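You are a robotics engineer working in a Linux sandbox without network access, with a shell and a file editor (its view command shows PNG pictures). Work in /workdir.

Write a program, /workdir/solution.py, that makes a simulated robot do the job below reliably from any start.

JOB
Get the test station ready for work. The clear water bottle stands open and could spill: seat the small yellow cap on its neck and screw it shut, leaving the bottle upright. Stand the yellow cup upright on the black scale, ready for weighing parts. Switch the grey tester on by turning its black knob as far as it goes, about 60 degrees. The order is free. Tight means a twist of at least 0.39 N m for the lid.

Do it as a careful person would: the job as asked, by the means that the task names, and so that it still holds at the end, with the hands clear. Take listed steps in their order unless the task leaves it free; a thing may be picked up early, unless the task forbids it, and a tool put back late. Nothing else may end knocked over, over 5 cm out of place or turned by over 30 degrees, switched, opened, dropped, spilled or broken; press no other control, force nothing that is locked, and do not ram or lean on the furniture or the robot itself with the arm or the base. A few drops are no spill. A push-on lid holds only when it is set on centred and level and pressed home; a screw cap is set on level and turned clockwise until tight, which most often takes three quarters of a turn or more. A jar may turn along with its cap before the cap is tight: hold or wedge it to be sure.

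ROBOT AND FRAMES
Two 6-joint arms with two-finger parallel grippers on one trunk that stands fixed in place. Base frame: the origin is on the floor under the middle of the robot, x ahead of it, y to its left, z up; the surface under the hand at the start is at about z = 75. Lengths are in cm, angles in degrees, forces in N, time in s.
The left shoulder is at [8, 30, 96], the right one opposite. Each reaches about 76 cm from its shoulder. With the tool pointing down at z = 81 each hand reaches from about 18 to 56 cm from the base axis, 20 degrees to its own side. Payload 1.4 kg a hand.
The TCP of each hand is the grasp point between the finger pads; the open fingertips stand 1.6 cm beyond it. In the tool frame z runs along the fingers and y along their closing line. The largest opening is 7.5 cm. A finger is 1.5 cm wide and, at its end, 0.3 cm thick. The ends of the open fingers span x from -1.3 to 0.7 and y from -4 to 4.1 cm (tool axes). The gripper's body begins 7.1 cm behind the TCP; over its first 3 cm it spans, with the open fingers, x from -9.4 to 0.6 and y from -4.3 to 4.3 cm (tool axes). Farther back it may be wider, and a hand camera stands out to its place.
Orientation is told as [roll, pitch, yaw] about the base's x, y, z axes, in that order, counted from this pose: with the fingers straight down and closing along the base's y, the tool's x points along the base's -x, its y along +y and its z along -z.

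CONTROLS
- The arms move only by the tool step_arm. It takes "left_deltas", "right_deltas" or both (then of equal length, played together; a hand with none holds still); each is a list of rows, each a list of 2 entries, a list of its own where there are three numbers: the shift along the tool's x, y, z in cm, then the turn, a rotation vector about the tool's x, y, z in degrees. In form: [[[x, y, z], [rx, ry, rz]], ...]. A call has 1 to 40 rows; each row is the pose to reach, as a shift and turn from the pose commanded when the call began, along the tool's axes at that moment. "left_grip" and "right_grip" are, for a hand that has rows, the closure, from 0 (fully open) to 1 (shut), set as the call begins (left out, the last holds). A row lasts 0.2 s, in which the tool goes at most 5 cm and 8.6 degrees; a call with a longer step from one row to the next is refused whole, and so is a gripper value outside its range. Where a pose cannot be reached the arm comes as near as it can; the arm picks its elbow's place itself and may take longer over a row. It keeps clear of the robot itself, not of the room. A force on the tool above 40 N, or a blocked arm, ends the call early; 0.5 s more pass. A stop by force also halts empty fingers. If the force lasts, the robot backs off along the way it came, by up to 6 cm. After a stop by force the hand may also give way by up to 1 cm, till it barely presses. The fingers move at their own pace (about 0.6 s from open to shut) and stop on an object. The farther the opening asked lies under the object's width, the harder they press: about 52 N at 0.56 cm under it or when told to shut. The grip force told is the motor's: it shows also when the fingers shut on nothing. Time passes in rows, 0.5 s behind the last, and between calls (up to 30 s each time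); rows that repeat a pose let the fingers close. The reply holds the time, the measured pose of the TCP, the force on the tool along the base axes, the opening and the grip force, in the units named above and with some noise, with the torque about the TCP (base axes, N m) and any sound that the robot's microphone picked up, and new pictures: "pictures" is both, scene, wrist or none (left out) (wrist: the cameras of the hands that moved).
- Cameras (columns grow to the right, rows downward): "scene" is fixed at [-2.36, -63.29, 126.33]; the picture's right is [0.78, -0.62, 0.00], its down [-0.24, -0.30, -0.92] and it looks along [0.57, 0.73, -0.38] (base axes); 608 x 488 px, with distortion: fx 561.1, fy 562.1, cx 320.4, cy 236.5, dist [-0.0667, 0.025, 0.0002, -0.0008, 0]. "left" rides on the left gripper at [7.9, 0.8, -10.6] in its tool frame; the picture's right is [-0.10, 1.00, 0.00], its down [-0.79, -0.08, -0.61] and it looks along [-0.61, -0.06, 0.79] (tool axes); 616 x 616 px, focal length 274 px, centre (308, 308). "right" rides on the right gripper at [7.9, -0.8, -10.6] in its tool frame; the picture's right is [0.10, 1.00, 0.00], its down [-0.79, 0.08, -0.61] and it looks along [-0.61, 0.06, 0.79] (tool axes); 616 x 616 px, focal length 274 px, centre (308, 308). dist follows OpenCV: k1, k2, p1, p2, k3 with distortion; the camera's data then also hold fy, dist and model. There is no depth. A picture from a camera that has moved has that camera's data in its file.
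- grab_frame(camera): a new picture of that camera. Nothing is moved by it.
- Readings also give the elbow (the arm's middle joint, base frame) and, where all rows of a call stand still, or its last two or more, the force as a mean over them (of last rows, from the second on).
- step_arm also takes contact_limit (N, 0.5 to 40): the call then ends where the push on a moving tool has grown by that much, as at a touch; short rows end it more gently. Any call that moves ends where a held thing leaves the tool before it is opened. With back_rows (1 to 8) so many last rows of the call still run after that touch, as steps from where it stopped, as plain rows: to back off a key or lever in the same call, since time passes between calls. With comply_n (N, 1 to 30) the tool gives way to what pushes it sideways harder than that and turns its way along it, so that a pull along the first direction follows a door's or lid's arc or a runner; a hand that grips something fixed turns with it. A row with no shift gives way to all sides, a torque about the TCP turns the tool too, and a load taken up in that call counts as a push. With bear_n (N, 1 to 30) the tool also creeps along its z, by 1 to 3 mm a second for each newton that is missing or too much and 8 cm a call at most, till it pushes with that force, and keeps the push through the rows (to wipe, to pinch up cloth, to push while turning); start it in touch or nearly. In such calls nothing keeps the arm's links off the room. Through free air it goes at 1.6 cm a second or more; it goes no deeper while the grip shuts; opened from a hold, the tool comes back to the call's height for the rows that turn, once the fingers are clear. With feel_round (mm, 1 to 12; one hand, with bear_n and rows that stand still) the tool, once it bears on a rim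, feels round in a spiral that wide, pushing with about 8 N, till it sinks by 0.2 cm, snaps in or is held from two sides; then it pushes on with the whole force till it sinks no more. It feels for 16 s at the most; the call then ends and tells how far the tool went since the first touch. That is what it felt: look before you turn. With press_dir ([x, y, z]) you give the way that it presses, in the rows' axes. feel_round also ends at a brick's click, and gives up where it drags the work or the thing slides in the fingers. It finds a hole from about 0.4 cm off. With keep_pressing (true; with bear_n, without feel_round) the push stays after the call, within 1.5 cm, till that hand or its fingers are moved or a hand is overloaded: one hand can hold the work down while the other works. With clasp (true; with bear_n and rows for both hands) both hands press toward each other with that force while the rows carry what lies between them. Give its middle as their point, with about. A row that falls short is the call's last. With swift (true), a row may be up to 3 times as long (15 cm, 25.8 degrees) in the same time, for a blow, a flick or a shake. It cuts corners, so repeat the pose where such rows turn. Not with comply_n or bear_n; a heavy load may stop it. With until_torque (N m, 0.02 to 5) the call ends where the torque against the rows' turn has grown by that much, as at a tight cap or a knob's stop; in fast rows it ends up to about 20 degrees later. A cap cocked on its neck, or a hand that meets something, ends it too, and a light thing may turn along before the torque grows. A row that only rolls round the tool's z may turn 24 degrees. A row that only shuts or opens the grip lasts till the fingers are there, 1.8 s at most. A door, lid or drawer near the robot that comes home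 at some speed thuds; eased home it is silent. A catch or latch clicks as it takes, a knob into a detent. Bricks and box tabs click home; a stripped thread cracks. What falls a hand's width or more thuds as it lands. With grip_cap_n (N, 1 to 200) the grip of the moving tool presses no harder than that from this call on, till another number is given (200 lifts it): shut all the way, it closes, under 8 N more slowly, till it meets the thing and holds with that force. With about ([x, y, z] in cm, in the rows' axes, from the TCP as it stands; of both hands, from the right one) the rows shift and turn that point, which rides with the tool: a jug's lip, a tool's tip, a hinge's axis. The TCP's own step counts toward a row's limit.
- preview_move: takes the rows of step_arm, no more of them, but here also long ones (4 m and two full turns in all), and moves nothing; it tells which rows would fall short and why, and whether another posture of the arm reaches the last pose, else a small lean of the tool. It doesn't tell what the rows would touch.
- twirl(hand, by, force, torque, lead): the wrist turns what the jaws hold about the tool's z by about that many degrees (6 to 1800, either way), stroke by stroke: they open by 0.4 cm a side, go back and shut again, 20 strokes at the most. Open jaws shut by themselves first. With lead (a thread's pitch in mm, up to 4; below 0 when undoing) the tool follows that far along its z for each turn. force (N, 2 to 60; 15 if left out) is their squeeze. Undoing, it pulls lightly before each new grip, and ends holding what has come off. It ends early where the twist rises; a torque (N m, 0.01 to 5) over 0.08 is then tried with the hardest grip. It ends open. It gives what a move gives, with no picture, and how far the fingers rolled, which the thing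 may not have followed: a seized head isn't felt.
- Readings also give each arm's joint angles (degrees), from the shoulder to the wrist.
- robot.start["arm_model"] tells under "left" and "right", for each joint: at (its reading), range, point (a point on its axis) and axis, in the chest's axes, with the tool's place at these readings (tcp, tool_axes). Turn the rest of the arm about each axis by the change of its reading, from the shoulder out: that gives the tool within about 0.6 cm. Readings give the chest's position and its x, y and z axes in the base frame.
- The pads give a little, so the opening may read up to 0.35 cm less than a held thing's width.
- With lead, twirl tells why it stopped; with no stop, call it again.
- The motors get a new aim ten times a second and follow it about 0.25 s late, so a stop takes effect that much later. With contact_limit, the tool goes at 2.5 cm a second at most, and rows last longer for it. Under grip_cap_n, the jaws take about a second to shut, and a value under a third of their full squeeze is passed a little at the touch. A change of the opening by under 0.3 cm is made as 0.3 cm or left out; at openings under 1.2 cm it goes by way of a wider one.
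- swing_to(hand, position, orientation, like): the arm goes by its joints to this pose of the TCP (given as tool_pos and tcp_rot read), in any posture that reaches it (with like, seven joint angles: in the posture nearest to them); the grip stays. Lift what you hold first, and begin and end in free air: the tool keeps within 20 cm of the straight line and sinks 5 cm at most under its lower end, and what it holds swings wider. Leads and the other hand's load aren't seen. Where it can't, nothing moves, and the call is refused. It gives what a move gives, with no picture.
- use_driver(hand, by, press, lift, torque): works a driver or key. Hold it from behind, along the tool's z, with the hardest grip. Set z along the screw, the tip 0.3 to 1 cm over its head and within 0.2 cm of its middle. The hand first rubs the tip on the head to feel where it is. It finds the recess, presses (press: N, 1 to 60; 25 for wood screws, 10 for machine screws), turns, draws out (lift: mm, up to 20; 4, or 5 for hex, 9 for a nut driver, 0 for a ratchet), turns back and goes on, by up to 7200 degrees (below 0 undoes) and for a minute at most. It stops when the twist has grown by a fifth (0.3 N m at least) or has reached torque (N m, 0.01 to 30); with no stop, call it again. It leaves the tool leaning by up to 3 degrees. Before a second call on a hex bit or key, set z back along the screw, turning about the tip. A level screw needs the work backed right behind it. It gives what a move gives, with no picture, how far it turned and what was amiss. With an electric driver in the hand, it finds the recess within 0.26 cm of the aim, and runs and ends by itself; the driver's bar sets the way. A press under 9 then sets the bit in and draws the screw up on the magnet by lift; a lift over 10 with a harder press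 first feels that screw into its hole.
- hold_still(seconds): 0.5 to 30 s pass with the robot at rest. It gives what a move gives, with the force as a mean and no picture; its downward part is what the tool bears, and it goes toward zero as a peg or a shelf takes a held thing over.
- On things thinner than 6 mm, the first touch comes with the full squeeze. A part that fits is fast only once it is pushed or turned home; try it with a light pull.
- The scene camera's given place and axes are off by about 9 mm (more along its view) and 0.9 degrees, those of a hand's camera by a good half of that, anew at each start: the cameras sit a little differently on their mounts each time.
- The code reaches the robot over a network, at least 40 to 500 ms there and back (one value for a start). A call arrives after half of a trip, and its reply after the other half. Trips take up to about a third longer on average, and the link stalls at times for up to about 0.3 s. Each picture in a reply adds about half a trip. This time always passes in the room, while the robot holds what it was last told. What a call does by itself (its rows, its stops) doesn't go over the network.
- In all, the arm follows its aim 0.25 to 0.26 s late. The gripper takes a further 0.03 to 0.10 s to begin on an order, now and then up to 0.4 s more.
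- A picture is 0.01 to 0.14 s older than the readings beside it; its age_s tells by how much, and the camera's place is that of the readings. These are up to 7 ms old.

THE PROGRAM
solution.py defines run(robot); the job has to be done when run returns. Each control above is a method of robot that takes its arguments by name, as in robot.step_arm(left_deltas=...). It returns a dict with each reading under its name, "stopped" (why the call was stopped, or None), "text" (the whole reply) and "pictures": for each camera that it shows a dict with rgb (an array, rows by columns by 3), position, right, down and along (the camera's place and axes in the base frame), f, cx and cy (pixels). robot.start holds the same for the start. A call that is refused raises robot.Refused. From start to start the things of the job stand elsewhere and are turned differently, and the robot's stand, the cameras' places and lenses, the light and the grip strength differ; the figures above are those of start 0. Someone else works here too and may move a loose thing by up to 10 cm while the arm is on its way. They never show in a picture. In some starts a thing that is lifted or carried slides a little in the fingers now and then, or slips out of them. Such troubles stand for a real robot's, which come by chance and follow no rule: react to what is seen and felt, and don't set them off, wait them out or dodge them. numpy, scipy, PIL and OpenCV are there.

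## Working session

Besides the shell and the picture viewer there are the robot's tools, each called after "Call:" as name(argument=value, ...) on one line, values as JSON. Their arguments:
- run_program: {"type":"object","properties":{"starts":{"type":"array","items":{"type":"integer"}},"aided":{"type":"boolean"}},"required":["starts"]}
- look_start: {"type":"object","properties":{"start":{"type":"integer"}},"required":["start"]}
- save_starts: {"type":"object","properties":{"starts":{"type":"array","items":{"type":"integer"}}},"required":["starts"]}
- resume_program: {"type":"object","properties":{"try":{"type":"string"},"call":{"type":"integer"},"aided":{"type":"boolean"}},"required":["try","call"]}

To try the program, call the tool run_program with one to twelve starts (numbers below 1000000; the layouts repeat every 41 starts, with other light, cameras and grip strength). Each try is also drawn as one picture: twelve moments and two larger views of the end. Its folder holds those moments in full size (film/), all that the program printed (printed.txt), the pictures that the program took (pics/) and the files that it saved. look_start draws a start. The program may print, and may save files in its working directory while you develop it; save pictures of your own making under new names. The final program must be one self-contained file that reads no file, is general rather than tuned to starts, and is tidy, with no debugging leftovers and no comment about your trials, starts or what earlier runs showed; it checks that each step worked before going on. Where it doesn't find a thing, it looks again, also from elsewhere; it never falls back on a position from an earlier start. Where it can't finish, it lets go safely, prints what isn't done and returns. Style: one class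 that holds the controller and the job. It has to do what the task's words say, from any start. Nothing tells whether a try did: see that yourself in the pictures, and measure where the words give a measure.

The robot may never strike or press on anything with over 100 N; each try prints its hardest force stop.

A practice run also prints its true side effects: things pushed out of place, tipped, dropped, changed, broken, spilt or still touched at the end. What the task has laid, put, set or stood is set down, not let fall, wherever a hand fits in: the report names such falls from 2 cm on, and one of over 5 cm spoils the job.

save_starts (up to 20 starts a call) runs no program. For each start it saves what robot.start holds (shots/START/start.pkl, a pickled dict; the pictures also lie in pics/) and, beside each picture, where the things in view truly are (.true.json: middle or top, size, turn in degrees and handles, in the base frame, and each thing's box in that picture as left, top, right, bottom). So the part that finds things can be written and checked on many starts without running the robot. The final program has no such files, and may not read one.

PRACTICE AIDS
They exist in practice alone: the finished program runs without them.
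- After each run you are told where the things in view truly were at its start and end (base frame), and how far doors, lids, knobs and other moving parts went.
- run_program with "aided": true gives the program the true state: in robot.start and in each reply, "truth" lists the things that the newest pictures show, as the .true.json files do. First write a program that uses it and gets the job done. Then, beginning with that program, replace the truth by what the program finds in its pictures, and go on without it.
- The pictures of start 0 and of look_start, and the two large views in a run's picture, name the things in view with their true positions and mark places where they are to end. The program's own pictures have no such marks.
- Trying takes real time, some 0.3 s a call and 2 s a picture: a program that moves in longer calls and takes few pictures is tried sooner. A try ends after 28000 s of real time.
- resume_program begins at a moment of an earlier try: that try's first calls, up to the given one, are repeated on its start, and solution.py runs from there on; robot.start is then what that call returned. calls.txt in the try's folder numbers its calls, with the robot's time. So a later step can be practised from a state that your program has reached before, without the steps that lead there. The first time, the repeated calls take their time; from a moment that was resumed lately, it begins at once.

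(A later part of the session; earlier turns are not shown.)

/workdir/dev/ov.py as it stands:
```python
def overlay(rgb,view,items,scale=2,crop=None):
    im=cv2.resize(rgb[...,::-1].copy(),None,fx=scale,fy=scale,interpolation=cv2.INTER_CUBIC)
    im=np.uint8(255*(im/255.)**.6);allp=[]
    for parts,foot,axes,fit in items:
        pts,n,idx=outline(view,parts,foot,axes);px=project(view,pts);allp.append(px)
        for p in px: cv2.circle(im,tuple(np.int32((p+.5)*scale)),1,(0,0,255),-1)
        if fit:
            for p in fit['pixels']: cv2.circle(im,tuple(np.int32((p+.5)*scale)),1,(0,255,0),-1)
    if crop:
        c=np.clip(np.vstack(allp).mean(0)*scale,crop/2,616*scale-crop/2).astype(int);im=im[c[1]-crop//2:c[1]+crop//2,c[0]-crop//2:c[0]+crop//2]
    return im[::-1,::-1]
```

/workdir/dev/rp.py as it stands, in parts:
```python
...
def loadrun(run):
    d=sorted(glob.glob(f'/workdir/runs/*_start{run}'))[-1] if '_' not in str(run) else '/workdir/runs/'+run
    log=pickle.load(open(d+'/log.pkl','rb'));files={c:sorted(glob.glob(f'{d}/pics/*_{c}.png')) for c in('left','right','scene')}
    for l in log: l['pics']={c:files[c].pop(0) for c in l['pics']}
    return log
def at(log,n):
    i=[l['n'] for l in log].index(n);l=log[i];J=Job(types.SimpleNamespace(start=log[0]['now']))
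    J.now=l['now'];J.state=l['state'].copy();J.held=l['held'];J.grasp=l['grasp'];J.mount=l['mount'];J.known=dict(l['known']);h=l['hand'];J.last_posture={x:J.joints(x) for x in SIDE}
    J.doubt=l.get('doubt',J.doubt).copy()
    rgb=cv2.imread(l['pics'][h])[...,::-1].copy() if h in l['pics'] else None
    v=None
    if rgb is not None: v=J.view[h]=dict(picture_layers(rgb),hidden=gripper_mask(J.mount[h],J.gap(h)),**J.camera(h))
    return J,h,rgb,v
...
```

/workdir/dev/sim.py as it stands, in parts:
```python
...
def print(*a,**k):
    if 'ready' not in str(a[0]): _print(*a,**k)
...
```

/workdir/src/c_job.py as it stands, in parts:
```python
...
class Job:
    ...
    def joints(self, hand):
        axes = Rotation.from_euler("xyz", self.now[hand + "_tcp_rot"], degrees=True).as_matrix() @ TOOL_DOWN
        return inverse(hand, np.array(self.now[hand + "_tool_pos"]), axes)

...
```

```bash
cd /workdir; cat src/e_steps.py; cat dev/hooks.py; cat dev/brief.sh; cat dev/rp.py; cat dev/res.py
```

```text
    # Taking and putting down

    def hand_with(self, name):
        return next((hand for hand in SIDE if self.held[hand] == name), None)

    def best_heading(self, hand, name, grasp, feet, **options):
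        """For each foot, the cost and the heading of the best way in to a thing standing there."""
        feet = np.reshape(feet, (-1, 1, 3))
        radial = bearing(feet - arm_base(hand))
        headings = radial + np.arange(-90, 91, 3.0 if name == "cap" else 6.0)
        least = {name: None, "moved " + name: None, "scale": -1.0 if self.held[hand] else 0.3, "bottle": 0.4}
        cost = self.risk(hand, way_in(name, placed(grasp, feet, headings)), least, gap=GRIPS[name][0], **options)
        cost = cost.mean(-1) + ((headings - radial) / 60) ** 2
        return cost.min(1), headings[np.arange(len(feet)), cost.argmin(1)]

    def come_in(self, hand, name, grasp, heading):
        """Brings the open fingers round a thing, looking at it from each stop of the way."""
        self.grip(hand, GRIPS[name][0])
        for k, go in enumerate((self.travel, self.reach)):
            go(hand, way_in(name, placed(grasp, self.foot(name), heading))[k])
            if name == "bottle":
                # From so low only the label shows, so the hand above keeps an eye on the neck.
                self.look(hand)
                self.sight(OTHER[hand], "neck")
            else:
                self.sight(hand, name)
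        self.way_out[hand] = [self.pose(hand)]
        self.reach(hand, placed(grasp, self.foot(name), heading))

    def take(self, hand, name, grasp, heading):
        self.come_in(hand, name, grasp, heading)
        self.grasp[hand], self.held[hand] = grasp_of(self.pose(hand), self.foot(name)), name
        self.squeeze(hand)

    def squeeze(self, hand):
        name = self.held[hand]
        _, thinnest, widest, force = GRIPS[name]
        self.grip(hand, 2.5 if name == "neck" else 0.0, force)
        if not thinnest < self.gap(hand) < widest:
            if name == "neck":
                self.cap_seated = False
                self.forget("cap", self.foot("neck"))
            raise RuntimeError(f"the fingers have missed the {name}")

    def lift(self, hand):
        self.way_out[hand], self.lifted[hand] = [], True
        self.move(hand, shifted(self.pose(hand), 4.2 * UP), 0.5)
        self.check_grasp(hand)

    def let_go(self, hand):
        name, self.held[hand], self.lifted[hand] = self.held[hand], None, False
        self.grip(hand, GRIPS[name][0])
        self.way_out[hand] = [way_in(name, self.pose(hand))[1]]
        self.withdraw(hand)

    def put_down(self, hand, spots, extra=0.0):
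        """Sets the held thing on the best of these spots, each with its extra cost."""
        name = self.held[hand]
        for _ in range(2):
            cost, headings = self.best_heading(hand, name, self.grasp[hand], spots)
            spot, heading = chosen(zip(cost + extra, spots, headings), f"the {name} can't be set down as it is held")
            self.travel(hand, placed(self.grasp[hand], spot + 2.4 * UP, heading), 1.2)
            self.check_grasp(hand)
        down = placed(self.grasp[hand], spot, heading)
        self.reach(hand, shifted(down, 0.8 * UP), within=0.25)
        self.move(hand, shifted(down, -0.8 * UP), 0.2, free=False)
        self.state, self.doubt = self.afresh(name, spot, 0.0, spot[2] - TABLE)
        self.let_go(hand)
        self.sight(hand, name)

    # The tester

    def push_poses(self, end, angles, lever=0.9):
        """Poses by which the shut fingertips push the knob's upper (1) or lower (-1) end clockwise."""
        corner = 0.7 * abs(facing(angles[..., 0], angles[..., 1], angles[..., 2])[..., None, :, 0])
        points = (PUSH_WAY[:, :3] + corner * [-1, 1, 0]) * [1, end, 1] + (KNOB_HEIGHT + end * lever) * UP
        tips = np.outer(PUSH_WAY[:, 3] + FINGERTIP[2], UP)
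        return posed(self.point("tester", points), (angles + [self.heading("tester"), 0, 0])[..., None, :], tips)

    def push_plans(self):
        """The fingers push with their edge, coming from the front, or with their end, coming from the side."""
        around = block(np.arange(-20, 21, 5.0), np.arange(-15, 21, 5.0), np.arange(-20, 21, 10.0))
        for hand, end, (usual, extra) in itertools.product(SIDE, (-1, 1), (((22, 65, 85), 0.0), ((68, 62, -85), 3.0))):
            angles = (around + usual) * [-end, 1, -end]
            cost = self.risk(hand, self.push_poses(end, angles), {"tester": 0.1}, gap=0.0, other=()).mean(-1)
            cost += extra + (norm(around) / 20) ** 2
            yield cost.min(), hand, end, angles[cost.argmin()]

    def knob_view(self, hand, near):
        """A pose at or close to the given one from which the camera has the knob's face before it."""
        knob = self.point("tester", KNOB_HEIGHT * UP)
        angles = block(np.arange(-50, 51, 10.0) + self.heading("tester"), (45, 55, 65), np.arange(-90, 91, 30.0))
        poses = np.vstack([near] + [posed(knob, angles, (2.0, 0.0, far)) for far in (7.0, 11.0)])
        sight = unit(knob - self.camera(hand, self.solve(hand, poses))["place"]) @ about(2, self.heading("tester"))
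        cost = self.risk(hand, poses) + np.sqrt(span(change(near, poses))) + 100 * np.maximum(0.75 - sight[:, 0], 0)
        return poses[cost.argmin()]

    def knob_angle(self, hand):
        """How far the knob's white pointer stands from OFF in the last picture."""
        angles = np.arange(-20.0, 81.0)
        turns = about(0, angles - 30)
        stripe = block((-1.72,), (-0.26, 0.0, 0.26), np.linspace(0.4, 1.05, 6))
        tail = block((-1.72,), (-0.15, 0.0, 0.15), np.linspace(-1.0, 0.0, 6))
        shifts = block((0.0,), *[np.linspace(-0.12, 0.12, 5)] * 2)
        points = np.vstack([stripe, tail]) @ flip(turns) + (shifts + KNOB_HEIGHT * UP)[:, None, None]
        pixels = project(self.view[hand], self.point("tester", points))
        level = sample(self.view[hand]["grey"], pixels).reshape(len(shifts), len(angles), 6, 6).mean(-1)
        score = level[..., 1] - level[..., [0, 2]].mean(-1) / 2 - level[..., 3:].mean(-1) / 2
        score = (score * (1 - norm(shifts)[:, None])).max(0) * in_sight(self.view[hand], pixels[12]).all(-1)
        return angles[score.argmax()] if score.max() > 15 else np.nan

    def knob_is_on(self, hand, near):
        self.travel(hand, self.knob_view(hand, near))
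        self.sight(hand, "tester")
        return self.knob_angle(hand) > 52

    def push_knob(self, hand, end, angles, lever, force):
        for k, go in enumerate((self.travel, self.reach)):
            go(hand, self.push_poses(end, angles, lever)[k])
            self.look(hand)
        clear, _, start, touch, done, back = self.push_poses(end, angles, lever)
        self.way_out[hand] = [clear, back]
        self.reach(hand, start)
        self.move(hand, touch, 0.3, free=False)
        self.press(hand, np.linspace(touch, done, 12), force * unit((done - touch)[:3]), rise=12)
        self.withdraw(hand)

    def switch_on(self):
        self.find("bottle", "tester")
        hand, end, angles = chosen(self.push_plans(), "no arm reaches the knob")
        self.park(OTHER[hand])
        self.grip(hand, 0.0, 20.0)
        pushes = list(PUSHES)
        while not self.knob_is_on(hand, self.push_poses(end, angles)[0]):
            if not pushes:
                raise RuntimeError("the knob does not go to its stop")
            self.push_knob(hand, end, angles, *pushes.pop(0))

    # The cup

    def cup_on_pan(self):
        return norm(self.foot("cup") - self.point("scale", PAN_MIDDLE)) < 4.3 and self.foot("cup")[2] > TABLE + 1

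    def pan_spots(self, hand):
        """Places on the pan from its middle toward the arm, with what each costs."""
        middle, short = self.point("scale", PAN_MIDDLE), np.arange(0, 3.6, 0.5)
        return middle + np.outer(short, unit((arm_base(hand) - middle) * [1, 1, 0])), 2.0 * short

    def cup_plans(self):
        for hand, side, pitch in itertools.product(SIDE, (-1, 1), (25, 35, 45, 55, 62, 68, 74)):
            grasp, (spots, extra) = rim_grasp(side, pitch), self.pan_spots(hand)
            cost, heading = self.best_heading(hand, "cup", grasp, np.vstack([self.foot("cup"), spots]), other=())
            yield cost[0] + min(cost[1:] + extra) + ((pitch - 35) / 25) ** 2, hand, grasp, heading[0]

    def weigh_cup(self):
        self.find("bottle", "scale", "cup")
        hand = self.hand_with("cup")
        if not hand:
            if self.cup_on_pan():
                return
            hand, grasp, heading = chosen(self.cup_plans(), "no arm can take the cup to the scale")
            self.park(OTHER[hand])
            self.take(hand, "cup", grasp, heading)
            self.lift(hand)
        self.put_down(hand, *self.pan_spots(hand))
        if not self.cup_on_pan():
            raise RuntimeError("the cup does not stand on the pan")

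    # The bottle

    def holds(self, hand):
        """Costs and headings, the best first, at which a hand can hold the bottle."""
        turns = np.arange(-72, 73, 6.0)
        headings = bearing(self.foot("bottle") - arm_base(hand)) + turns
        poses = way_in("bottle", placed(BOTTLE_GRASP, self.foot("bottle"), headings))
        least = {"bottle": None, "moved bottle": None, "cap": None}
        cost = self.risk(hand, poses, least, gap=MAX_GAP, other=()).mean(-1) + (turns / 40) ** 2
        return [(cost[k], headings[k]) for k in np.argsort(cost) if np.isfinite(cost[k])]

    def twist_plans(self, hand, pitch):
        """Headings for the hand that holds the bottle, and the first and last one of this hand's strokes."""
        headings = bearing(self.foot("bottle") - arm_base(hand)) + np.arange(100, -101, -5.0)
        poses = way_in("neck", placed(neck_grasp(pitch), self.foot("bottle"), headings))
        for extra, hold in self.holds(OTHER[hand])[:7:2]:
            other = self.solve(OTHER[hand], placed(BOTTLE_GRASP, self.foot("bottle"), hold)), MAX_GAP
            least = {"bottle": None, "moved bottle": None, "cap": None}
            cost = self.risk(hand, poses, least, gap=GRIPS["neck"][0], other=other).mean(-1)
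            cost += extra + ((pitch - 42) / 8) ** 2
            yield min((cost[i:i + n].mean() + (15 - n) ** 2 / 8, hand, pitch, hold, headings[i], headings[i + n - 1])
                      for n in range(7, 15) for i in range(len(headings) - n))

    def cap_plans(self):
        """Where the bottle stands close to the cap, the hand may lean away from it."""
        for hand, pitch in itertools.product(SIDE, CAP_PITCHES):
            twist = min(self.twist_plans(hand, pitch), default=[np.inf])[0]
            for lean in (0, -5, 5, -10, 10):
                grasp = leaned(shifted(cap_grasp(pitch), 0.035 * abs(lean) * UP), [lean, 0, 0])
                cost, heading = self.best_heading(hand, "cap", grasp, self.foot("cap"), other=())
                yield cost[0] + twist + (lean / 3) ** 2, hand, grasp, heading[0]

    def fetch_cap(self):
        self.find("cap")
        hand, grasp, heading = chosen(self.cap_plans(), "no arm can take the cap to the bottle")
        self.park(OTHER[hand])
        self.take(hand, "cap", grasp, heading)
        closing = axes_of(self.grasp[hand])[:, 1]
        self.grasp[hand] = leaned(self.grasp[hand], np.degrees(np.cross(closing, unit(closing * [1, 1, 0]))))
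        self.lift(hand)

    def on_neck(self, hand, heading, lift=0.0):
        """The poses with these headings in which the hand holds the cap that far above its seat."""
        height = CAP_SEATED * (self.held[hand] == "cap") + lift
        return placed(self.grasp[hand], self.foot("neck") + height * UP, heading)

    def neck_gap(self, hand):
        return cap_gap(self.frame(hand, self.photograph(hand)), self.foot("neck"))

    def check_seat(self, hand):
        self.cap_seated = bool(self.neck_gap(hand) < SEATED_GAP)
        self.lifted[hand] = not self.cap_seated
        return self.cap_seated

    def seat_cap(self, hand, first, last):
        """Lowers the cap on the neck, slides it on the rim till it is seen to sink on, and starts the thread."""
        self.way_out[hand] = [self.on_neck(hand, first, 4.0)]
        for lift in (4.0, 1.8, 1.8):
            self.reach(hand, self.on_neck(hand, first, lift))
            self.sight(hand, "neck")
            self.check_grasp(hand, anew=False)
        self.reach(hand, self.on_neck(hand, first, 1.0), 0.3, 0.12)
        rim = self.on_neck(hand, first, 0.4)
        self.move(hand, rim, 0.25, free=False)
        for radius in (0.0, 0.45, 0.8, 1.2):
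            t = np.linspace(0, 1, int(8 + 24 * radius))
            circle = radius * np.minimum(5 * np.minimum(t, 1 - t), 1)[:, None] * about(2, first + 600 * t)[..., 0]
            self.press(hand, shifted(rim, circle), -3.0 * UP, rise=4)
            if self.check_seat(hand):
                self.way_out[hand] = [self.on_neck(hand, last, 4.0)]
                self.stroke(hand, first, last, until_torque=0.6)
                break
        if not self.check_seat(hand):
            raise RuntimeError("the cap does not sink on the neck")

    def stroke(self, hand, first, last, **options):
        """Turns the cap between two headings, bearing down on it lightly."""
        headings = np.linspace(first, last, int(abs(last - first) / 5) + 2)
        return self.press(hand, self.on_neck(hand, headings), -2.0 * UP, rise=1, **options)

    def twist(self, hand):
        """The twist between cap and bottle, as both arms feel it."""
        return (self.now[hand + "_torque"][2] - self.now[OTHER[hand] + "_torque"][2]) / 2

    def turn_cap(self, hand, first, last):
        """Makes one stroke, in small steps once the cap resists, and tells whether the twist got well over what is asked."""
        if not self.stroke(hand, first, last, until_torque=0.6) and self.twist(hand) < 0.45:
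            return False
        twists = []
        for heading in np.arange(self.pose(hand)[3], last - 4, -3.0)[:12]:
            self.stroke(hand, heading, heading - 3)
            twists.append(self.twist(hand))
            if twists[-1] > TIGHT or len(twists) > 3 and min(twists[-4:]) > TIGHT - 0.13:
                self.move(hand, self.on_neck(hand, self.pose(hand)[3] + 1, -0.2), free=False)
                return True
        return False

    def tighten(self, hand, pitch, first, last):
        """Takes a deep hold of the cap and turns it, again and again, till it is both felt and seen to be home."""
        self.held[hand], self.grasp[hand] = "neck", neck_grasp(pitch)
        for _ in range(12):
            self.grip(hand, GRIPS["neck"][0])
            self.follow(hand, self.on_neck(hand, np.linspace(self.pose(hand)[3], first, 11)))
            self.reach(hand, self.on_neck(hand, first), within=0.3)
            self.squeeze(hand)
            if self.turn_cap(hand, first, last) and self.neck_gap(hand) < HOME_GAP:
                return
        raise RuntimeError("the cap does not get tight")

    def close_bottle(self):
        self.find("bottle")
        if not self.cap_seated and not self.hand_with("cap"):
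            self.fetch_cap()
        hand = self.hand_with("cap")
        choices = [(hand, self.grasp[hand][4])] if hand else itertools.product(SIDE, CAP_PITCHES)
        plans = (plan for choice in choices for plan in self.twist_plans(*choice))
        hand, pitch, hold, first, last = chosen(plans, "the bottle is not within reach of both arms")
        self.park(OTHER[hand])
        self.travel(hand, way_in("neck", placed(neck_grasp(pitch), self.foot("bottle"), first))[0])
        self.known["neck"] = self.known["bottle"]
        self.sight(hand, "neck")
        self.take(OTHER[hand], "bottle", BOTTLE_GRASP, hold)
        self.state, self.doubt = self.afresh("neck", self.foot("bottle"), 0.0, 0.0)
        if self.cap_seated:
            self.come_in(hand, "neck", neck_grasp(pitch), first)
        else:
            self.seat_cap(hand, first, last)
        self.tighten(hand, pitch, first, last)
        self.let_go(hand)
        self.let_go(OTHER[hand])
        self.sight(hand, "neck")

    # The whole job

    def free_hands(self, keep=None):
        """Takes the hands out of tight places and sets down or lets go of all but the thing to keep."""
        for hand in sorted(SIDE, key=lambda h: self.held[h] == "bottle"):
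            if self.held[hand] and not self.lifted[hand]:
                self.let_go(hand)
            self.withdraw(hand)
        for hand, name in self.held.items():
            if name:
                self.check_grasp(hand)
                if name != keep:
                    self.put_down(hand, self.foot(name)[None])

    def attempt(self, step, *arguments):
        try:
            step(*arguments)
        except (RuntimeError, self.robot.Refused) as trouble:
            print(f"Trouble: {trouble}.")
            return False
        return True

    def work(self):
        self.attempt(self.survey)
        for name in THINGS:
            self.attempt(self.find, name)
        left = {"tester": (self.switch_on, "the tester is not on"), "cup": (self.weigh_cup, "the cup is not on the scale"),
                "cap": (self.close_bottle, "the bottle is not shut")}
        for _, name, _ in itertools.product(range(2), left, range(4)):
            if name in left and self.attempt(self.free_hands, name) and self.attempt(left[name][0]):
                del left[name]
        self.attempt(self.free_hands)
        for hand in SIDE:
            self.attempt(self.park, hand)
        print("Not done: " + "; ".join(lack for _, lack in left.values()) + "." if left else "The test station is ready.")


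def run(robot):
    Job(robot).work()


# ---- development hooks ----
import pickle as _pk, time as _tm, traceback as _tb
np.set_printoptions(precision=2, suppress=True, linewidth=250)
_LOG = []
_NAMES = {'cap': 'lid', 'cup': 'plastic cup', 'bottle': 'water bottle', 'neck': 'water bottle', 'tester': 'tester power knob', 'scale': 'bench scale'}
_N = [0]
def say(*a):
    with open('log.txt', 'a') as f: print(' '.join(str(x) for x in a).replace('  ', ' ').replace('[ ', '['), file=f)
def _truth(J, n):
    for t in J.now.get('truth') or []:
        if t['name'] == _NAMES[n]: return t
def _wrap(name, after=None, before=None):
    f = getattr(Job, name)
    def g(self, *a, **k):
        if before: before(self, a, k)
        t = _tm.process_time()
        try: r = f(self, *a, **k)
        except RuntimeError as e:
            if not getattr(e, 'told', 0): say('!!', name, e); e.told = 1
            raise
        if after: after(self, a, k, r, _tm.process_time() - t)
        return r
    g.__name__ = name; setattr(Job, name, g)
def _cmd(J, a, k, r, t):
    h = a[0]; n = J.now
    if 'pictures' in k: _events(J)
    _LOG.append(dict(n=_N[0], hand=h, now={x: v for x, v in n.items() if x != 'pictures'}, pics={c: p['rgb'] for c, p in (n.get('pictures') or {}).items()}, aim=dict(J.aim), state=J.state.copy(), doubt=J.doubt.copy(), held=dict(J.held), grasp=dict(J.grasp), mount=dict(J.mount), known=dict(J.known)))
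    extra = [l for l in n["text"].split("\n") if l and not l.startswith(("head pan", "stops so far", 'left_', 'right_', 'chest', 'time_s', 'left joints', 'right joints', 'pict', 'truth'))]
    if extra: say('   TEXT', _N[0], extra)
    if h + '_grip' in k: say(_N[0], f"{n['time_s']:.0f}s grip", h[0], round((1 - k[h + '_grip']) * 7.5, 1), '->', n[h + '_finger_gap'], n[h + '_gripper_force'])
def _fol(J, a, k, r, t):
    h = a[0]; n = J.now; p = J.pose(h); a = (h, [pose_of(*J.tool(h, a[1][-1])[:2])], len(a[1]))
    say(_N[0], f"{n['time_s']:.0f}s go", h[0], p.round(1), 'miss', change(a[1][-1], p)[:3], change(a[1][-1], p)[3:].round(1), 'F', np.round(n[h + '_ft_force']).astype(int), 'Tz', n[h + '_torque'][2], n[OTHER[h] + '_torque'][2], 'gap', n[h + '_finger_gap'], r or '', *[l for l in n['text'].split('\n') if l.startswith('heard')])
_FUSE = []
def _fuse(J, a, k, r, t): _FUSE.append(f"{a[1]}:{a[2]['support'].min():.1f}:{r[0]:.0f}")
def _study(J, a, k, r, t):
    out = []
    for n in r:
        tr = _truth(J, n)
        out.append(n + (str((J.foot(n) - tr.get('pivot', tr['centre']))[:2]) if tr else str(J.foot(n)[:2].round(1))))
    say(_N[0], '  look', a[0][0], *out, '|', *_FUSE); _FUSE.clear()
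    for n in ('cap', 'cup', 'bottle', 'tester'):
        tr = _truth(J, n)
        if tr and (n in J.held.values() or n == 'cap' and J.cap_seated or n == 'tester' and tr['now']) and n in _WATCH: say('      true', n, tr.get('centre'), tr.get('yaw'), tr.get('tilt'), tr.get('now', ''))
_WATCH = ('cap', 'cup', 'bottle')
_wrap('command', _cmd); _wrap('drive', _fol); _wrap('fuse', _fuse); _wrap('study', _study)
for _n in dir(Job):
    if _n in ('neck_gap', 'knob_angle', 'route', 'turn_cap') or _n.startswith(('judge', 'measure')):
        _wrap(_n, lambda J, a, k, r, t, _n=_n: say(_N[0], '  ' + _n, f'{t:.1f}s', len(r) if _n == 'route' else r, (_truth(J, 'tester') or {}).get('now', '') if _n == 'knob_angle' else ''))
    if _n in ('switch_on', 'weigh_cup', 'close_bottle', 'search', 'take', 'put_down', 'let_go', 'push_knob', 'fetch_cap', 'tighten', 'seat_cap', 'right_cup', 'turn_cap_over'):
        _wrap(_n, None, lambda J, a, k, _n=_n: say('==', _n, *[x for x in a[:4] if np.ndim(x) < 2]))
def _chk(J, a, k, r, t):
    h = a[0]
    if not isinstance(r, dict): return say(_N[0], '  grasp', r)
    g = J.grasp[h]; n = J.held[h]; c = np.array([0, 0, {'cap': .65, 'cup': 5, 'bottle': 10.6}[n]]); tr = _truth(J, n); tcp, ax, _ = J.tool(h)
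    say(_N[0], '  grasp', n, 'sup', r['support'], r['shown'], 'centre', r['foot'] + r['axes'] @ c, 'was', (c - g[:3]) @ axes_of(g), 'true', (np.array(tr['centre']) - tcp) @ ax if tr else '', 'turn', rotvec(r['axes'] @ axes_of(g)).round(1))
_wrap('check_grasp', _chk)
_chosen = chosen
def chosen(plans, c):
    plans = list(plans); say('  plan', c[:30], round(min([p[0] for p in plans] + [np.inf]), 1), end := ''); r = _chosen(plans, c); say('      ', *[np.round(x, 1) if not isinstance(x, str) else x for x in r]); return r
_LAST = {}
def _events(J):
    for t in J.now.get('truth') or []:
        n = {'lid': 'cap', 'plastic cup': 'cup', 'water bottle': 'bottle'}.get(t['name'])
        if n:
            c = np.array(t['centre'])
            if n in _LAST and n not in J.held.values() and not _LAST[n][2] and norm(c - _LAST[n][0]) > 0.8: say('EVENT', n, 'moved', _LAST[n][0], '->', c, 'tilt', t.get('tilt'), 'calls', _LAST[n][1], _N[0])
            _LAST[n] = c, _N[0], n in J.held.values()
    for n in J.held.values():
        if n in _LAST: _LAST[n] = _LAST[n][:2] + (True,)
class _Robot:
    def __init__(s, r): s.r = r; s.start = r.start; s.Refused = r.Refused
    def __getattr__(s, n):
        def f(**k):
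            _N[0] += 1
            return getattr(s.r, n)(**k)
        return f
_run = run
def run(robot):
    _LOG.append(dict(n=0, now={x: v for x, v in robot.start.items() if x != 'pictures'}, pics={c: p['rgb'] for c, p in robot.start['pictures'].items()}))
    try: _run(_Robot(robot))
    except Exception: say(_tb.format_exc()); print(_tb.format_exc()[-600:])
    finally:
        say('cpu', round(_tm.process_time()), 'calls', _N[0])
        for l in _LOG: l['pics'] = {c: cv2.imencode('.png', p)[1] for c, p in l['pics'].items()} if False else {c: None for c in l['pics']}
        _pk.dump(_LOG, open('log.pkl', 'wb'))
#!/bin/sh
# brief.sh run from to : compact log
awk -v a=$2 -v b=$3 '{if ($1+0>0) n=$1+0} n>=a && n<=b' runs/$1/log.txt | grep -v "head pan\|  route\| look .* |$" | sed 's/ |.*//; s/miss \(\[[^]]*\]\) \[[^]]*\]/\1/; s/  */ /g' | cut -c1-${4:-170}
import sys,pickle,types,glob,time
exec(open('/workdir/dev/prog.py').read());exec(open('/workdir/dev/ov.py').read())
np.set_printoptions(precision=2,suppress=True,linewidth=220)
NAMES={'cap':'lid','cup':'plastic cup','bottle':'water bottle','neck':'water bottle','tester':'tester power knob','scale':'bench scale'}
def rdir(run): return run if '/' in run else glob.glob(f'/workdir/runs/*_start{run}')[-1] if '_' not in run else '/workdir/runs/'+run
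def loadrun(run):
    d=sorted(glob.glob(f'/workdir/runs/*_start{run}'))[-1] if '_' not in str(run) else '/workdir/runs/'+run
    log=pickle.load(open(d+'/log.pkl','rb'));files={c:sorted(glob.glob(f'{d}/pics/*_{c}.png')) for c in('left','right','scene')}
    for l in log: l['pics']={c:files[c].pop(0) for c in l['pics']}
    return log
def at(log,n):
    i=[l['n'] for l in log].index(n);l=log[i];J=Job(types.SimpleNamespace(start=log[0]['now']))
    J.now=l['now'];J.state=l['state'].copy();J.held=l['held'];J.grasp=l['grasp'];J.mount=l['mount'];J.known=dict(l['known']);h=l['hand'];J.last_posture={x:J.joints(x) for x in SIDE}
    J.doubt=l.get('doubt',J.doubt).copy()
    rgb=cv2.imread(l['pics'][h])[...,::-1].copy() if h in l['pics'] else None
    v=None
    if rgb is not None: v=J.view[h]=dict(picture_layers(rgb),hidden=gripper_mask(J.mount[h],J.gap(h)),**J.camera(h))
    return J,h,rgb,v
def truth(l,n):
    for t in l['now'].get('truth') or []:
        if t['name']==NAMES[n]: return t
def true_world(log):
    W={}
    for l in log:
        for n in ('cap','cup','bottle','tester','scale'):
            t=truth(l,n)
            if t and n not in W:
                W[n]=np.r_[t.get('pivot',t['centre'])[:2],75.,bearing(np.array(t['axis'])) if n=='tester' else wrap(t['yaw']+90) if n=='scale' else 0]
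    return W
def replay(run,upto=999,cb=None,verbose=True):
    """Re-runs the estimator over the pictures of a run."""
    log=loadrun(run);J=Job(types.SimpleNamespace(start=log[0]['now']));W=true_world(log)
    P=[l for l in log if l['pics']];sur={h:[P[0]]+[l for l in P[1:] if l['hand']==h][:len(SURVEY)] for h in SIDE}
    rd=lambda l,h: cv2.imread(l['pics'][h])[...,::-1].copy()
    seq=[(h,l) for h in SIDE for l in sur[h]]+[(l['hand'],l) for l in P[1+2*len(SURVEY):]]
    for h in SIDE: J.mount[h]=fit_mount(h,[rd(l,h) for l in sur[h]])
    F=[];f0=J.fuse
    def fu(h,n,fit,*a): r=f0(h,n,fit,*a);F.append(f"/{r[0]:.0f}" if a[0] is J.state else f" {n[:3]}{'?' if trust(n,fit)<2 else ''}:"+''.join(str(min(9,int(x*10))) if y>.3 else '-' for x,y in zip(fit['support'],fit['shown']))+f":{r[0]:.0f}");return r
    J.fuse=fu;out=[]
    for h,l in seq:
        if l['n']>upto: break
        J.now=l['now'];J.held=l.get('held',J.held);J.grasp=l.get('grasp',{})
        for n in J.held.values(): J.known.pop(n,None) if n!='bottle' else 0
        if cb: cb(J,h,l)
        seen=J.study(h,rd(l,h),J.loose_names(),wary=len(out)<12);e={n:(J.foot(n)-truth(l,n).get('pivot',truth(l,n)['centre']))[:2] for n in seen if truth(l,n)}
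        out.append((l['n'],h,e))
        if verbose: print(l['n'],h[0],*[f'{n[:3]}({v[0]:.1f},{v[1]:.1f})' for n,v in e.items()],'|',''.join(F))
        F.clear()
    return J,out
"""res.py RUN CALL script.py : solution.py that restores the Job of that moment and runs the script's test(J)."""
import sys,pickle,base64,subprocess,numpy as np
run,n,script=sys.argv[1],int(sys.argv[2]),sys.argv[3]
subprocess.run(['/workdir/build.sh'])
log=pickle.load(open(f'/workdir/runs/{run}/log.pkl','rb'));l=[x for x in log if x['n']==n][0]
k=[x for x in log if x['n']==n+1];k=k[0] if k else l
d={x:k[x] for x in('state','doubt','grasp','mount','known')};d['held']=l['held'];d['aim']=l['aim']
s=open('/workdir/solution.py').read()
s+=f"\nimport base64\n_D=_pk.loads(base64.b64decode({base64.b64encode(pickle.dumps(d))!r}))\n"+open(script).read()+f'''
def _run(robot):
    J=Job(robot);J.__dict__.update(_D);_N[0]={n};J.last_posture={{h:J.joints(h) for h in SIDE}};test(J)
'''
open('/workdir/solution.py','w').write(s)
```

```bash
cd /workdir; dev/brief.sh 027_start234 118 260 190 | head -170
```

```text
118 275s go l [24. 14.8 99.1 -34.8 42. 0.2] [0.1 0.06 -0. ] F [0 0 -3] Tz 0.01 -0.02 gap 3.08 
119 look l neck[0.23 -0.03]
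 true cap [24.2, 14.6, 98.0] -95.0 0 
 true bottle [24.3, 14.4, 85.7] 91.0 0 
119 grasp cap sup [1.] [0.55] centre [0.36 0.05 1.1 ] was [0.25 0.03 1.28] true [0.57 -0.01 1.01] turn [-0.5 0.8 -0. ]
120 278s go l [23.9 14.8 98.4 -35.7 42.1 -0.3] [-0.09 0.03 0.04] F [0 -2 3] Tz 0.03 -0.07 gap 3.08 
121 279s go l [24. 14.7 97.8 -35.3 42.2 0.3] [0.05 -0.08 0.01] F [2 1 2] Tz -0.03 -0.06 gap 3.08 
122 282s go l [24. 14.7 97.5 -35.2 41.7 -0. ] [0.45 -0.33 0.6 ] F [-1 0 3] Tz 0.07 -0.01 gap 3.08 
123 neck_gap 0.1s 0.52 
124 286s go l [24.4 14.8 97.4 -100.9 42.8 -1.1] [-0.03 -0.34 0.43] F [-3 0 -1] Tz 0.07 0.01 gap 3.08 
125 neck_gap 0.1s 0.4 
== tighten left 42.119386035058675 -35.34694591654035 -100.34694591654035
126 289s grip l 4.5 -> 4.48 0.1
127 292s go l [24. 14.7 96.3 -35.1 42.5 -0.1] [0. -0.02 0.09] F [0 2 -1] Tz -0.08 -0.01 gap 4.48 
128 293s go l [24. 14.7 96.1 -35.8 41.7 -0.3] [-0.02 -0.01 -0.18] F [-2 0 -2] Tz 0.06 0.01 gap 4.48 
129 295s grip l 2.5 -> 3.04 31.6
130 298s go l [24.5 14.9 96. -101. 42.3 -1.1] [0.04 -0.23 0.11] F [-7 -2 0] Tz 0.08 -0.03 gap 3.04 
130 turn_cap 0.0s False 
131 300s grip l 4.5 -> 4.55 0.1
132 303s go l [24. 14.8 96.3 -34.9 42.6 0.1] [0.03 0.06 0.04] F [-2 1 -1] Tz 0.04 0.02 gap 4.55 
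133 304s go l [24. 14.7 96.1 -35.5 41.5 0.1] [0.01 -0.08 -0.19] F [-2 2 -4] Tz 0.07 -0.03 gap 4.55 
134 306s grip l 2.5 -> 3.04 31.9
135 309s go l [24.4 14.9 96. -100.9 42.3 -1.3] [-0.06 -0.22 0.09] F [-3 -2 0] Tz 0.06 0.02 gap 3.08 
135 turn_cap 0.0s False 
136 310s grip l 4.5 -> 4.48 0.1
137 314s go l [24. 14.7 96.3 -35.2 42.5 0.3] [0.01 -0.04 0.05] F [2 1 3] Tz -0.11 0.05 gap 4.48 
138 315s go l [24. 14.7 96. -35.3 41.5 -0. ] [-0.01 -0.01 -0.23] F [-2 1 -3] Tz 0.0 0.03 gap 4.48 
139 316s grip l 2.5 -> 3.04 31.8
140 320s go l [24.7 15. 96. -100.2 42.1 -1.6] [0.18 -0.16 0.09] F [-5 -1 0] Tz 0.48 -0.43 gap 3.04 
141 321s go l [24.7 14.9 96. -102.7 42.4 -1.8] [0.16 -0.19 0.08] F [0 -2 0] Tz 0.58 -0.48 gap 3.04 
142 322s go l [24.7 15. 96. -105.5 42.5 -1.8] [0.16 -0.16 0.06] F [-4 -4 0] Tz 0.64 -0.53 gap 3.04 
142 turn_cap 0.0s False 
143 324s grip l 4.5 -> 4.55 0.0
144 327s go l [24. 14.7 96.3 -35.5 42.6 -0.2] [-0.01 -0.02 0.03] F [0 0 -1] Tz -0.07 -0.05 gap 4.55 
145 328s go l [24. 14.8 96.1 -35.1 41.7 0.2] [-0.03 0.03 -0.17] F [0 2 -2] Tz -0.05 -0.09 gap 4.55 
146 329s grip l 2.5 -> 3.08 36.7
147 333s go l [24.7 14.7 96.1 -100.2 43. -1.8] [0.17 -0.42 0.23] F [-4 -2 1] Tz 0.53 -0.37 gap 3.04 
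148 334s go l [24.6 14.7 96.2 -103.1 43.2 -1.6] [0.08 -0.43 0.23] F [-6 -4 0] Tz 0.44 -0.38 gap 3.04 
149 335s go l [24.6 14.7 96.2 -106. 43.2 -1.2] [0.03 -0.41 0.22] F [-4 -1 -2] Tz 0.23 -0.38 gap 3.04 
149 turn_cap 0.0s False 
150 336s grip l 4.5 -> 4.51 0.1
151 339s go l [24. 14.7 96.3 -35.5 42.5 -0.3] [0.02 -0.03 0.09] F [-1 3 0] Tz -0.1 -0.09 gap 4.51 
152 341s go l [24. 14.7 96. -35.2 41.7 0.1] [0.02 -0. -0.22] F [0 3 -1] Tz -0.04 -0.07 gap 4.51 
153 342s grip l 2.5 -> 3.04 31.3
154 346s go l [24.7 15.1 96.1 -100.3 41.8 -2.6] [0.17 -0.06 0.15] F [-1 -2 0] Tz 0.48 -0.49 gap 3.08 
155 347s go l [24.6 15.1 96.1 -102.6 41.9 -2.1] [0.11 -0.01 0.13] F [-2 -2 0] Tz 0.55 -0.57 gap 3.04 
156 348s go l [24.7 15.1 96.1 -105.9 41.9 -1.8] [0.09 -0.03 0.11] F [-4 -3 0] Tz 0.5 -0.46 gap 3.04 
156 turn_cap 0.0s False 
157 350s grip l 4.5 -> 4.55 0.1
158 352s go l [24. 14.7 96.3 -35.3 42.4 -0.1] [-0.02 -0.04 0.05] F [1 0 1] Tz -0.11 -0.09 gap 4.55 
159 354s go l [24. 14.7 96.1 -35.3 41.6 0.1] [-0.02 -0.03 -0.14] F [0 2 -3] Tz -0.01 -0.07 gap 4.55 
160 356s grip l 2.5 -> 3.04 31.7
161 360s go l [24.7 14.8 96.1 -99.9 42.5 -2. ] [0.19 -0.35 0.21] F [-1 -2 -1] Tz 0.64 -0.39 gap 3.08 
162 361s go l [24.7 14.9 96.1 -102.5 42.6 -1.9] [0.17 -0.19 0.17] F [-4 -3 -1] Tz 0.55 -0.5 gap 3.04 
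163 362s go l [24.7 15. 96.1 -105.7 42.3 -1.7] [0.1 -0.15 0.16] F [-4 -3 -2] Tz 0.37 -0.4 gap 3.04 
163 turn_cap 0.0s False 
164 364s grip l 4.5 -> 4.55 0.0
165 366s go l [24. 14.7 96.3 -35.3 42.5 0.2] [-0.02 -0.05 0.02] F [0 0 0] Tz -0.08 -0.06 gap 4.55 
166 368s go l [24. 14.7 96.1 -35.5 41.6 -0.2] [-0.03 -0.03 -0.21] F [-1 -1 -3] Tz -0.01 -0.1 gap 4.55 
167 369s grip l 2.5 -> 3.04 32.0
168 373s go l [24.7 15. 96.1 -99.7 42.1 -2.1] [0.19 -0.15 0.21] F [-3 -2 0] Tz 0.56 -0.57 gap 3.08 
169 374s go l [24.7 15. 96.1 -102. 42. -1.8] [0.14 -0.12 0.18] F [-3 -2 -2] Tz 0.49 -0.53 gap 3.04 
170 376s go l [24.7 15.1 96.1 -105.2 42. -2. ] [0.14 -0.04 0.16] F [-2 0 -1] Tz 0.46 -0.56 gap 3.04 
170 turn_cap 0.0s False 
171 377s grip l 4.5 -> 4.55 0.0
172 380s go l [24. 14.7 96.3 -35.1 42.4 0.4] [0. -0.02 0.02] F [0 1 0] Tz -0.1 -0.05 gap 4.55 
173 381s go l [24. 14.7 96.1 -35.6 41.8 -0.4] [-0.02 -0.04 -0.12] F [-3 1 -3] Tz 0.04 -0.06 gap 4.55 
174 383s grip l 2.5 -> 3.04 32.0
175 388s go l [24.5 14.3 96.2 -101.1 44.2 -2.4] [0. -0.82 0.3 ] F [-4 -5 -1] Tz 0.55 -0.4 gap 2.9 
176 390s go l [24.4 14.3 96.2 -104.7 44.3 -2.7] [-0.14 -0.83 0.29] F [-4 -4 1] Tz 0.59 -0.35 gap 2.9 
177 391s go l [24.3 14.3 96.2 -107.8 44.6 -3. ] [-0.26 -0.82 0.28] F [-5 -5 0] Tz 0.65 -0.46 gap 2.9 
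177 turn_cap 0.0s False 
178 392s grip l 4.5 -> 4.48 0.0
179 395s go l [24. 14.7 96.3 -35.2 42.6 0. ] [0.02 -0.01 0.05] F [3 1 1] Tz -0.08 -0.09 gap 4.48 
180 396s go l [24. 14.7 96.1 -35.3 41.6 0.1] [0.02 -0. -0.16] F [-2 1 -3] Tz 0.04 -0.09 gap 4.48 
181 398s grip l 2.5 -> 3.04 31.3
182 402s go l [24.3 14.4 96.2 -101.2 44. -2.9] [-0.18 -0.79 0.24] F [-4 -5 0] Tz 0.53 -0.39 gap 2.83 
183 403s go l [24.2 14.3 96.2 -105.3 44.5 -2.8] [-0.36 -0.84 0.27] F [-5 -5 0] Tz 0.63 -0.37 gap 2.83 
184 404s go l [24.2 14.3 96.2 -108. 44.5 -3.1] [-0.39 -0.81 0.25] F [-4 -5 0] Tz 0.62 -0.42 gap 2.83 
184 turn_cap 0.0s False 
185 405s grip l 4.5 -> 4.55 0.1
186 408s go l [24. 14.8 96.3 -35.3 42.4 -0.2] [-0.03 0.01 0.05] F [2 0 1] Tz -0.05 -0.09 gap 4.55 
187 409s go l [23.9 14.7 96.1 -35.7 41.6 0. ] [-0.05 -0.04 -0.2 ] F [0 0 -2] Tz 0.01 -0.09 gap 4.55 
188 411s grip l 2.5 -> 3.01 31.4
189 415s go l [24.1 14.2 96.2 -101.9 44.4 -2.9] [-0.34 -0.9 0.24] F [-6 -5 0] Tz 0.5 -0.25 gap 2.8 
189 turn_cap 0.0s False 
190 416s grip l 4.5 -> 4.51 0.0
191 419s go l [24. 14.7 96.3 -35.1 42.4 0.2] [-0.01 -0.03 0.06] F [1 1 0] Tz -0.09 -0.07 gap 4.51 
192 421s go l [24. 14.8 96.1 -35.2 41.8 -0. ] [0.02 0.01 -0.15] F [-2 0 -2] Tz 0.02 -0.08 gap 4.51 
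193 422s grip l 2.5 -> 3.01 31.4
194 426s go l [24. 14.2 96.2 -102.1 44.8 -3.1] [-0.44 -0.94 0.29] F [-5 -6 0] Tz 0.48 -0.29 gap 2.76 
194 turn_cap 0.0s False 
 TEXT 195 ["left hand out of reach, approached as far as the arm can: row 1 (row 1: the arm can't take that pose from this posture; short by 0.0 cm and 3.0 degrees)"]
195 428s grip l 4.5 -> 4.48 0.0
196 430s go l [24.6 15.7 96. -35.1 42.3 1. ] [0.56 0.98 -0.23] F [3 1 2] Tz -0.09 -0.06 gap 4.48 
197 432s go l [24.5 15.7 95.9 -35. 41.8 0.7] [0.49 0.96 -0.37] F [0 1 -2] Tz -0.06 -0.06 gap 4.48 
198 434s go l [24.5 15.3 96.2 -37.4 42.4 -1.2] [0.45 0.58 0.03] F [-1 0 0] Tz 0.07 -0.09 gap 4.48 
199 435s go l [24.5 15.4 96.2 -37.4 42.4 -1.2] [0.49 0.59 0.03] F [0 1 -1] Tz -0.03 -0.1 gap 4.48 
200 436s go l [24.4 15.3 96.3 -37.7 42.4 -1.3] [0.41 0.51 0.08] F [-1 1 -2] Tz -0.05 -0.06 gap 4.48 
201 438s grip l 2.5 -> 3.04 31.4
202 442s go l [24.3 14.7 96.4 -103.3 45.5 -3.8] [-0.16 -0.42 0.44] F [-6 -6 0] Tz 0.49 -0.28 gap 2.83 
202 turn_cap 0.0s False 
!! tighten the cap does not get tight
== let_go left
203 443s grip l 4.5 -> 4.51 0.1
204 445s go l [25. 16.4 99.7 -103.2 42.1 -2.7] [0.29 0.69 -0.23] F [0 -1 -2] Tz 0.01 -0.06 gap 4.51 
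== let_go right
205 446s grip r 7.5 -> 7.49 0.1
206 450s go r [27. 7. 86.8 109.1 85.3 0.4] [-0.19 -0.02 -0.03] F [0 2 -2] Tz -0.05 -0.01 gap 7.49 
== close_bottle
 plan the bottle is not within reach 4.0 
 left 42 109.3 -35.2 -100.2
207 454s go r [25.6 -5.5 95.7 81.3 64.2 -6.2] [0.02 -0.03 0.03] F [0 1 -2] Tz 0.01 0.01 gap 7.49 
208 460s go r [30. -38. 103.9 -15. 24.8 -0. ] [-0. -0.01 -0.06] F [-2 2 -2] Tz 0.04 -0.01 gap 7.49 
209 464s go l [22.7 17.7 110.4 -64.3 44.8 13.5] [0.53 0.87 0.01] F [0 0 -1] Tz -0.04 0.07 gap 4.51 
210 467s go l [24.6 15.7 101. -34.5 42. 1.1] [0.57 0.91 -0.37] F [1 1 3] Tz 0.0 0.04 gap 4.51 
211 look l neck[0.2 -0.01]
 true cap [24.3, 14.4, 96.0] -5.0 0 
== take right bottle [0. 0. 11. 0. 85. 0.] 109.33030580577469
212 469s grip r 7.5 -> 7.49 0.0
213 477s go r [28.6 3.1 88.9 109.2 85. 0.2] [0.09 -0.01 -0.07] F [-2 -1 0] Tz -0.11 -0.1 gap 7.49 
214 look r bottle[0.17 0.02]
 true cap [24.3, 14.4, 96.0] -5.0 0 
215 look l neck[0.16 0.02]
 true cap [24.3, 14.4, 96.0] -5.0 0 
216 482s go r [27.3 6.4 86.7 109.2 84.7 0.1] [0. 0.01 0.06] F [0 -3 3] Tz 0.01 -0.06 gap 7.49 
217 look r bottle[0.14 0.03]
 true cap [24.3, 14.4, 96.0] -5.0 0 
218 look l neck[0.14 0.04]
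 true cap [24.3, 14.4, 96.0] -5.0 0 
219 489s go r [24.4 14.4 85.7 109.5 85. 0.4] [-0.07 -0.05 -0.23] F [-1 -3 2] Tz 0.04 -0.07 gap 7.49 
220 490s go r [24.5 14.5 85.9 109.5 85.4 -0. ] [0.05 0.04 0.01] F [-1 -1 0] Tz 0.01 -0.04 gap 7.49 
221 492s grip r 0.0 -> 5.84 39.6
222 493s grip l 4.5 -> 4.51 0.0
223 494s go l [24.4 15.6 101. -34.3 41.7 0.9] [0.53 0.83 -0.41] F [0 3 -5] Tz -0.1 0.07 gap 4.51 
224 look l neck[0.23 -0.01]
 true cap [24.3, 14.4, 96.0] -5.0 0 
 true bottle [24.3, 14.4, 85.6] 92.0 0 
225 497s go l [24.5 15.5 100.1 -34.2 41.7 1.3] [0.47 0.75 -0.19] F [2 0 2] Tz -0.08 0.01 gap 4.51 
226 498s go l [24.2 15. 100.3 -37.3 42.2 -1.3] [0.18 0.25 0.09] F [-1 1 -3] Tz -0.02 -0.02 gap 4.51 
227 500s go l [24.3 15.2 100.3 -36.7 42.3 -1. ] [0.34 0.37 0.04] F [1 0 0] Tz -0.02 0.04 gap 4.51 
228 501s go l [24.2 15.1 100.4 -36.7 42.4 -0.9] [0.23 0.32 0.05] F [1 2 2] Tz -0.05 -0.03 gap 4.51 
229 look l neck[0.28 -0.06]
 true cap [24.3, 14.4, 96.0] -5.0 0 
 true bottle [24.3, 14.4, 85.7] 92.0 0 
230 505s go l [24.2 15.1 96.2 -34.8 41.9 0.4] [0.19 0.36 -0. ] F [0 1 2] Tz -0.06 0.01 gap 4.51 
231 506s go l [23.9 14.7 96. -36.7 41.7 -1.1] [-0.14 -0.02 -0.23] F [2 1 2] Tz -0.02 -0.02 gap 4.51 
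232 508s go l [24.2 14.9 96.1 -35.5 42. -0.3] [0.1 0.16 -0.07] F [0 0 -1] Tz -0.03 0.01 gap 4.51 
233 509s go l [24.1 14.8 96.2 -35.6 42.1 -0.3] [0.07 0.13 -0.02] F [-1 1 -1] Tz -0.01 -0.04 gap 4.51 
== tighten left 42 -35.15543060497248 -100.15543060497248
234 510s grip l 4.5 -> 4.51 0.1
235 513s go l [24.1 14.7 96.2 -35.1 42.1 0.2] [0.02 0.01 -0.07] F [-1 1 -3] Tz -0.03 -0.01 gap 4.51 
236 514s go l [24. 14.7 96.2 -35.1 42. 0.2] [-0.06 -0.06 -0.02] F [0 2 -1] Tz -0.09 -0.01 gap 4.51 
237 516s grip l 2.5 -> 3.04 32.1
238 520s go l [24.8 14.9 96.3 -101.5 44.7 -2.8] [0.29 -0.25 0.44] F [-3 -6 0] Tz 0.53 -0.32 gap 2.97 
238 turn_cap 0.0s False 
239 521s grip l 4.5 -> 4.44 0.4
240 524s go l [24.6 15.7 96.1 -35. 42.3 0.7] [0.56 0.98 -0.12] F [2 -1 2] Tz -0.09 -0.09 gap 4.44 
241 526s go l [24.5 15.6 95.9 -34.6 41.8 0.9] [0.48 0.85 -0.33] F [2 2 1] Tz -0.07 -0.09 gap 4.44 
242 527s go l [24.3 15.3 95.9 -36.8 41.7 -0.7] [0.29 0.57 -0.22] F [0 1 -2] Tz 0.02 -0.08 gap 4.44 
243 529s go l [24.5 15.2 96.2 -37.1 42.3 -1. ] [0.39 0.52 0.05] F [0 2 -2] Tz -0.07 -0.08 gap 4.44 
244 530s go l [24.5 15.2 96.3 -37.1 42.6 -1.2] [0.46 0.43 0.11] F [1 1 -1] Tz -0.05 -0.08 gap 4.44 
245 532s grip l 2.5 -> 3.04 31.6
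246 536s go l [24.5 14.7 96.4 -102.3 45.2 -3.2] [0.01 -0.41 0.54] F [-5 -6 0] Tz 0.5 -0.34 gap 2.83 
246 turn_cap 0.0s False 
247 537s grip l 4.5 -> 4.55 0.4
248 540s go l [24.5 15.7 96. -35. 42.3 0.6] [0.5 0.94 -0.2 ] F [1 2 -1] Tz -0.07 -0.07 gap 4.55 
249 541s go l [24.5 15.6 95.8 -34.4 41.8 0.8] [0.46 0.89 -0.4 ] F [0 3 -2] Tz -0.07 -0.14 gap 4.55 
250 543s go l [24.4 15.3 96. -37. 42. -1. ] [0.36 0.56 -0.12] F [0 1 -2] Tz 0.05 -0.07 gap 4.55 
251 544s go l [24.5 15.3 96.2 -37. 42.4 -1. ] [0.46 0.58 0.03] F [1 1 -3] Tz -0.03 -0.07 gap 4.55 
```

```bash
cd /workdir; for r in runs/02[4-7]_*; do echo $r $(grep -h "grip . 2.5\|grip . 0.0 -> [35]" $r/log.txt | awk '{print $4 $5 ":" $8}' | head -12 | tr '\n' ' '); done; python3 - <<'E'
exec(open('dev/rp.py').read())
log=loadrun('027_start234')
am=log[0]['now']['arm_model']
for j in am['left']['joints'] if 'joints' in am['left'] else am['left']: print(j)
for l in log:
    if l['n'] in (188,189,193,194,195,196,197):
        J,h,_,_=at(log,l['n']); print(l['n'],l['aim']['left'],J.joints('left'),l['now']['left_joint angles'])
print([l for l in log if l['n']==195][0]['now']['text'])
E
cat runs/027_start234/printed.txt | head -20
```

```text
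runs/024_start205
runs/025_start205 r0.0:51.4 r0.0:50.9 r0.0:50.2
runs/026_start205 l0.0:25.3 r0.0:39.1 l2.5:50.9 l2.5:50.5 l2.5:50.6 l2.5:50.4
runs/026_start231 l0.0:25.5
runs/026_start234 l0.0:21.4
runs/026_start235
runs/027_start205 l0.0:25.0 r0.0:37.7 l2.5:50.6 l2.5:50.3 l2.5:50.9 l2.5:50.8 l2.5:50.4
runs/027_start231 l0.0:21.0 l2.5:45.2 l2.5:40.1 l2.5:45.2 l2.5:40.3
runs/027_start234 l0.0:21.0 r0.0:40.2 l2.5:31.6 l2.5:31.9 l2.5:31.8 l2.5:36.7 l2.5:31.3 l2.5:31.7 l2.5:32.0 l2.5:32.0 l2.5:31.3 l2.5:31.4
runs/027_start235 l0.0:21.9 r0.0:35.7
at
range
point
axis
slides
tcp
tool_axes
188 [-39.76 -36.07 141.12  35.27   1.41  -1.21] [-39.92 -36.11 141.68  35.18   2.79  -1.33] [39.9, -36.1, 0.0, 141.7, 35.1, 92.8, 1.3]
189 [-18.26 -11.57 123.54  64.04 -43.12  81.34] [-19.03 -11.71 124.22  62.9  -45.5   79.08] [19.0, -11.7, 0.0, 124.3, 62.9, 44.5, -79.1]
193 [-39.47 -36.1  141.32  35.39   1.14  -1.22] [-39.42 -36.3  141.73  35.09   1.98  -0.94] [39.5, -36.3, 0.0, 141.8, 35.1, 92.0, 1.0]
194 [-18.25 -11.55 123.54  64.06 -43.18  81.39] [-18.93 -11.79 124.32  63.06 -45.93  79.23] [18.9, -11.8, 0.0, 124.3, 63.0, 44.1, -79.2]
195 [-18.93 -11.76 124.37  62.84 -46.25  78.74] [-18.93 -11.76 124.37  62.84 -46.25  78.74] [19.0, -11.8, 0.0, 124.4, 62.8, 43.7, -78.7]
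196 [-39.87 -37.03 142.15  34.76   1.82  -1.82] [-36.18 -37.18 142.51  34.57  -0.66   1.85] [36.1, -37.1, 0.0, 142.5, 34.6, 89.3, -1.9]
197 [-40.32 -36.04 141.01  35.45   2.27  -2.27] [-36.34 -36.8  142.42  34.78  -0.52   1.36] [36.4, -36.7, 0.0, 142.4, 34.7, 89.5, -1.3]
time_s: 427.5
left_tool_pos: [24.29, 14.18, 95.95]
left_tcp_rot: [-5.2, -46.2, -97.4]
left_ft_force: [1.3, -0.6, 0.1]
left_mean force: [1.2, -0.62, 0.04]
left_torque: [-0.04, 0.05, 0.03]
left_finger_gap: 4.48
left_gripper_force: 0.0
left_joint angles: [19.0, -11.8, 0.0, 124.4, 62.8, 43.7, -78.7]
left_elbow: [2.82, 31.1, 121.81]
left hand out of reach, approached as far as the arm can: row 1 (row 1: the arm can't take that pose from this posture; short by 0.0 cm and 3.0 degrees)
right_tool_pos: [22.85, 15.17, 86.58]
right_tcp_rot: [-14.1, -86.6, 123.8]
right_ft_force: [0.0, 2.3, 0.2]
right_mean force: [-0.9, 2.2, 0.09]
right_torque: [0.22, 0.03, -0.08]
right_finger_gap: 5.84
right_gripper_force: 39.3
right_joint angles: [53.1, 41.6, 0.0, 128.1, -73.7, 33.5, -5.8]
right_elbow: [17.71, -14.4, 115.69]
left joints allow a turn about the tool's z of: [30.0, -210.0]
chest position: [0.01, -0.01, 96.01]
chest axes: [[1.0, 0.0, 0.0], [0.0, 1.0, 0.0], [0.0, 0.0, 1.0]]
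Trouble: the cap does not get tight.
Trouble: the left arm was stopped: stopped in row 15 (left hand): the held thing left the tool; the commanded pose is now the measured one.
Trouble: the left arm was stopped: stopped in row 13 (left hand): the held thing left the tool; the commanded pose is now the measured one.
The test station is ready.
```

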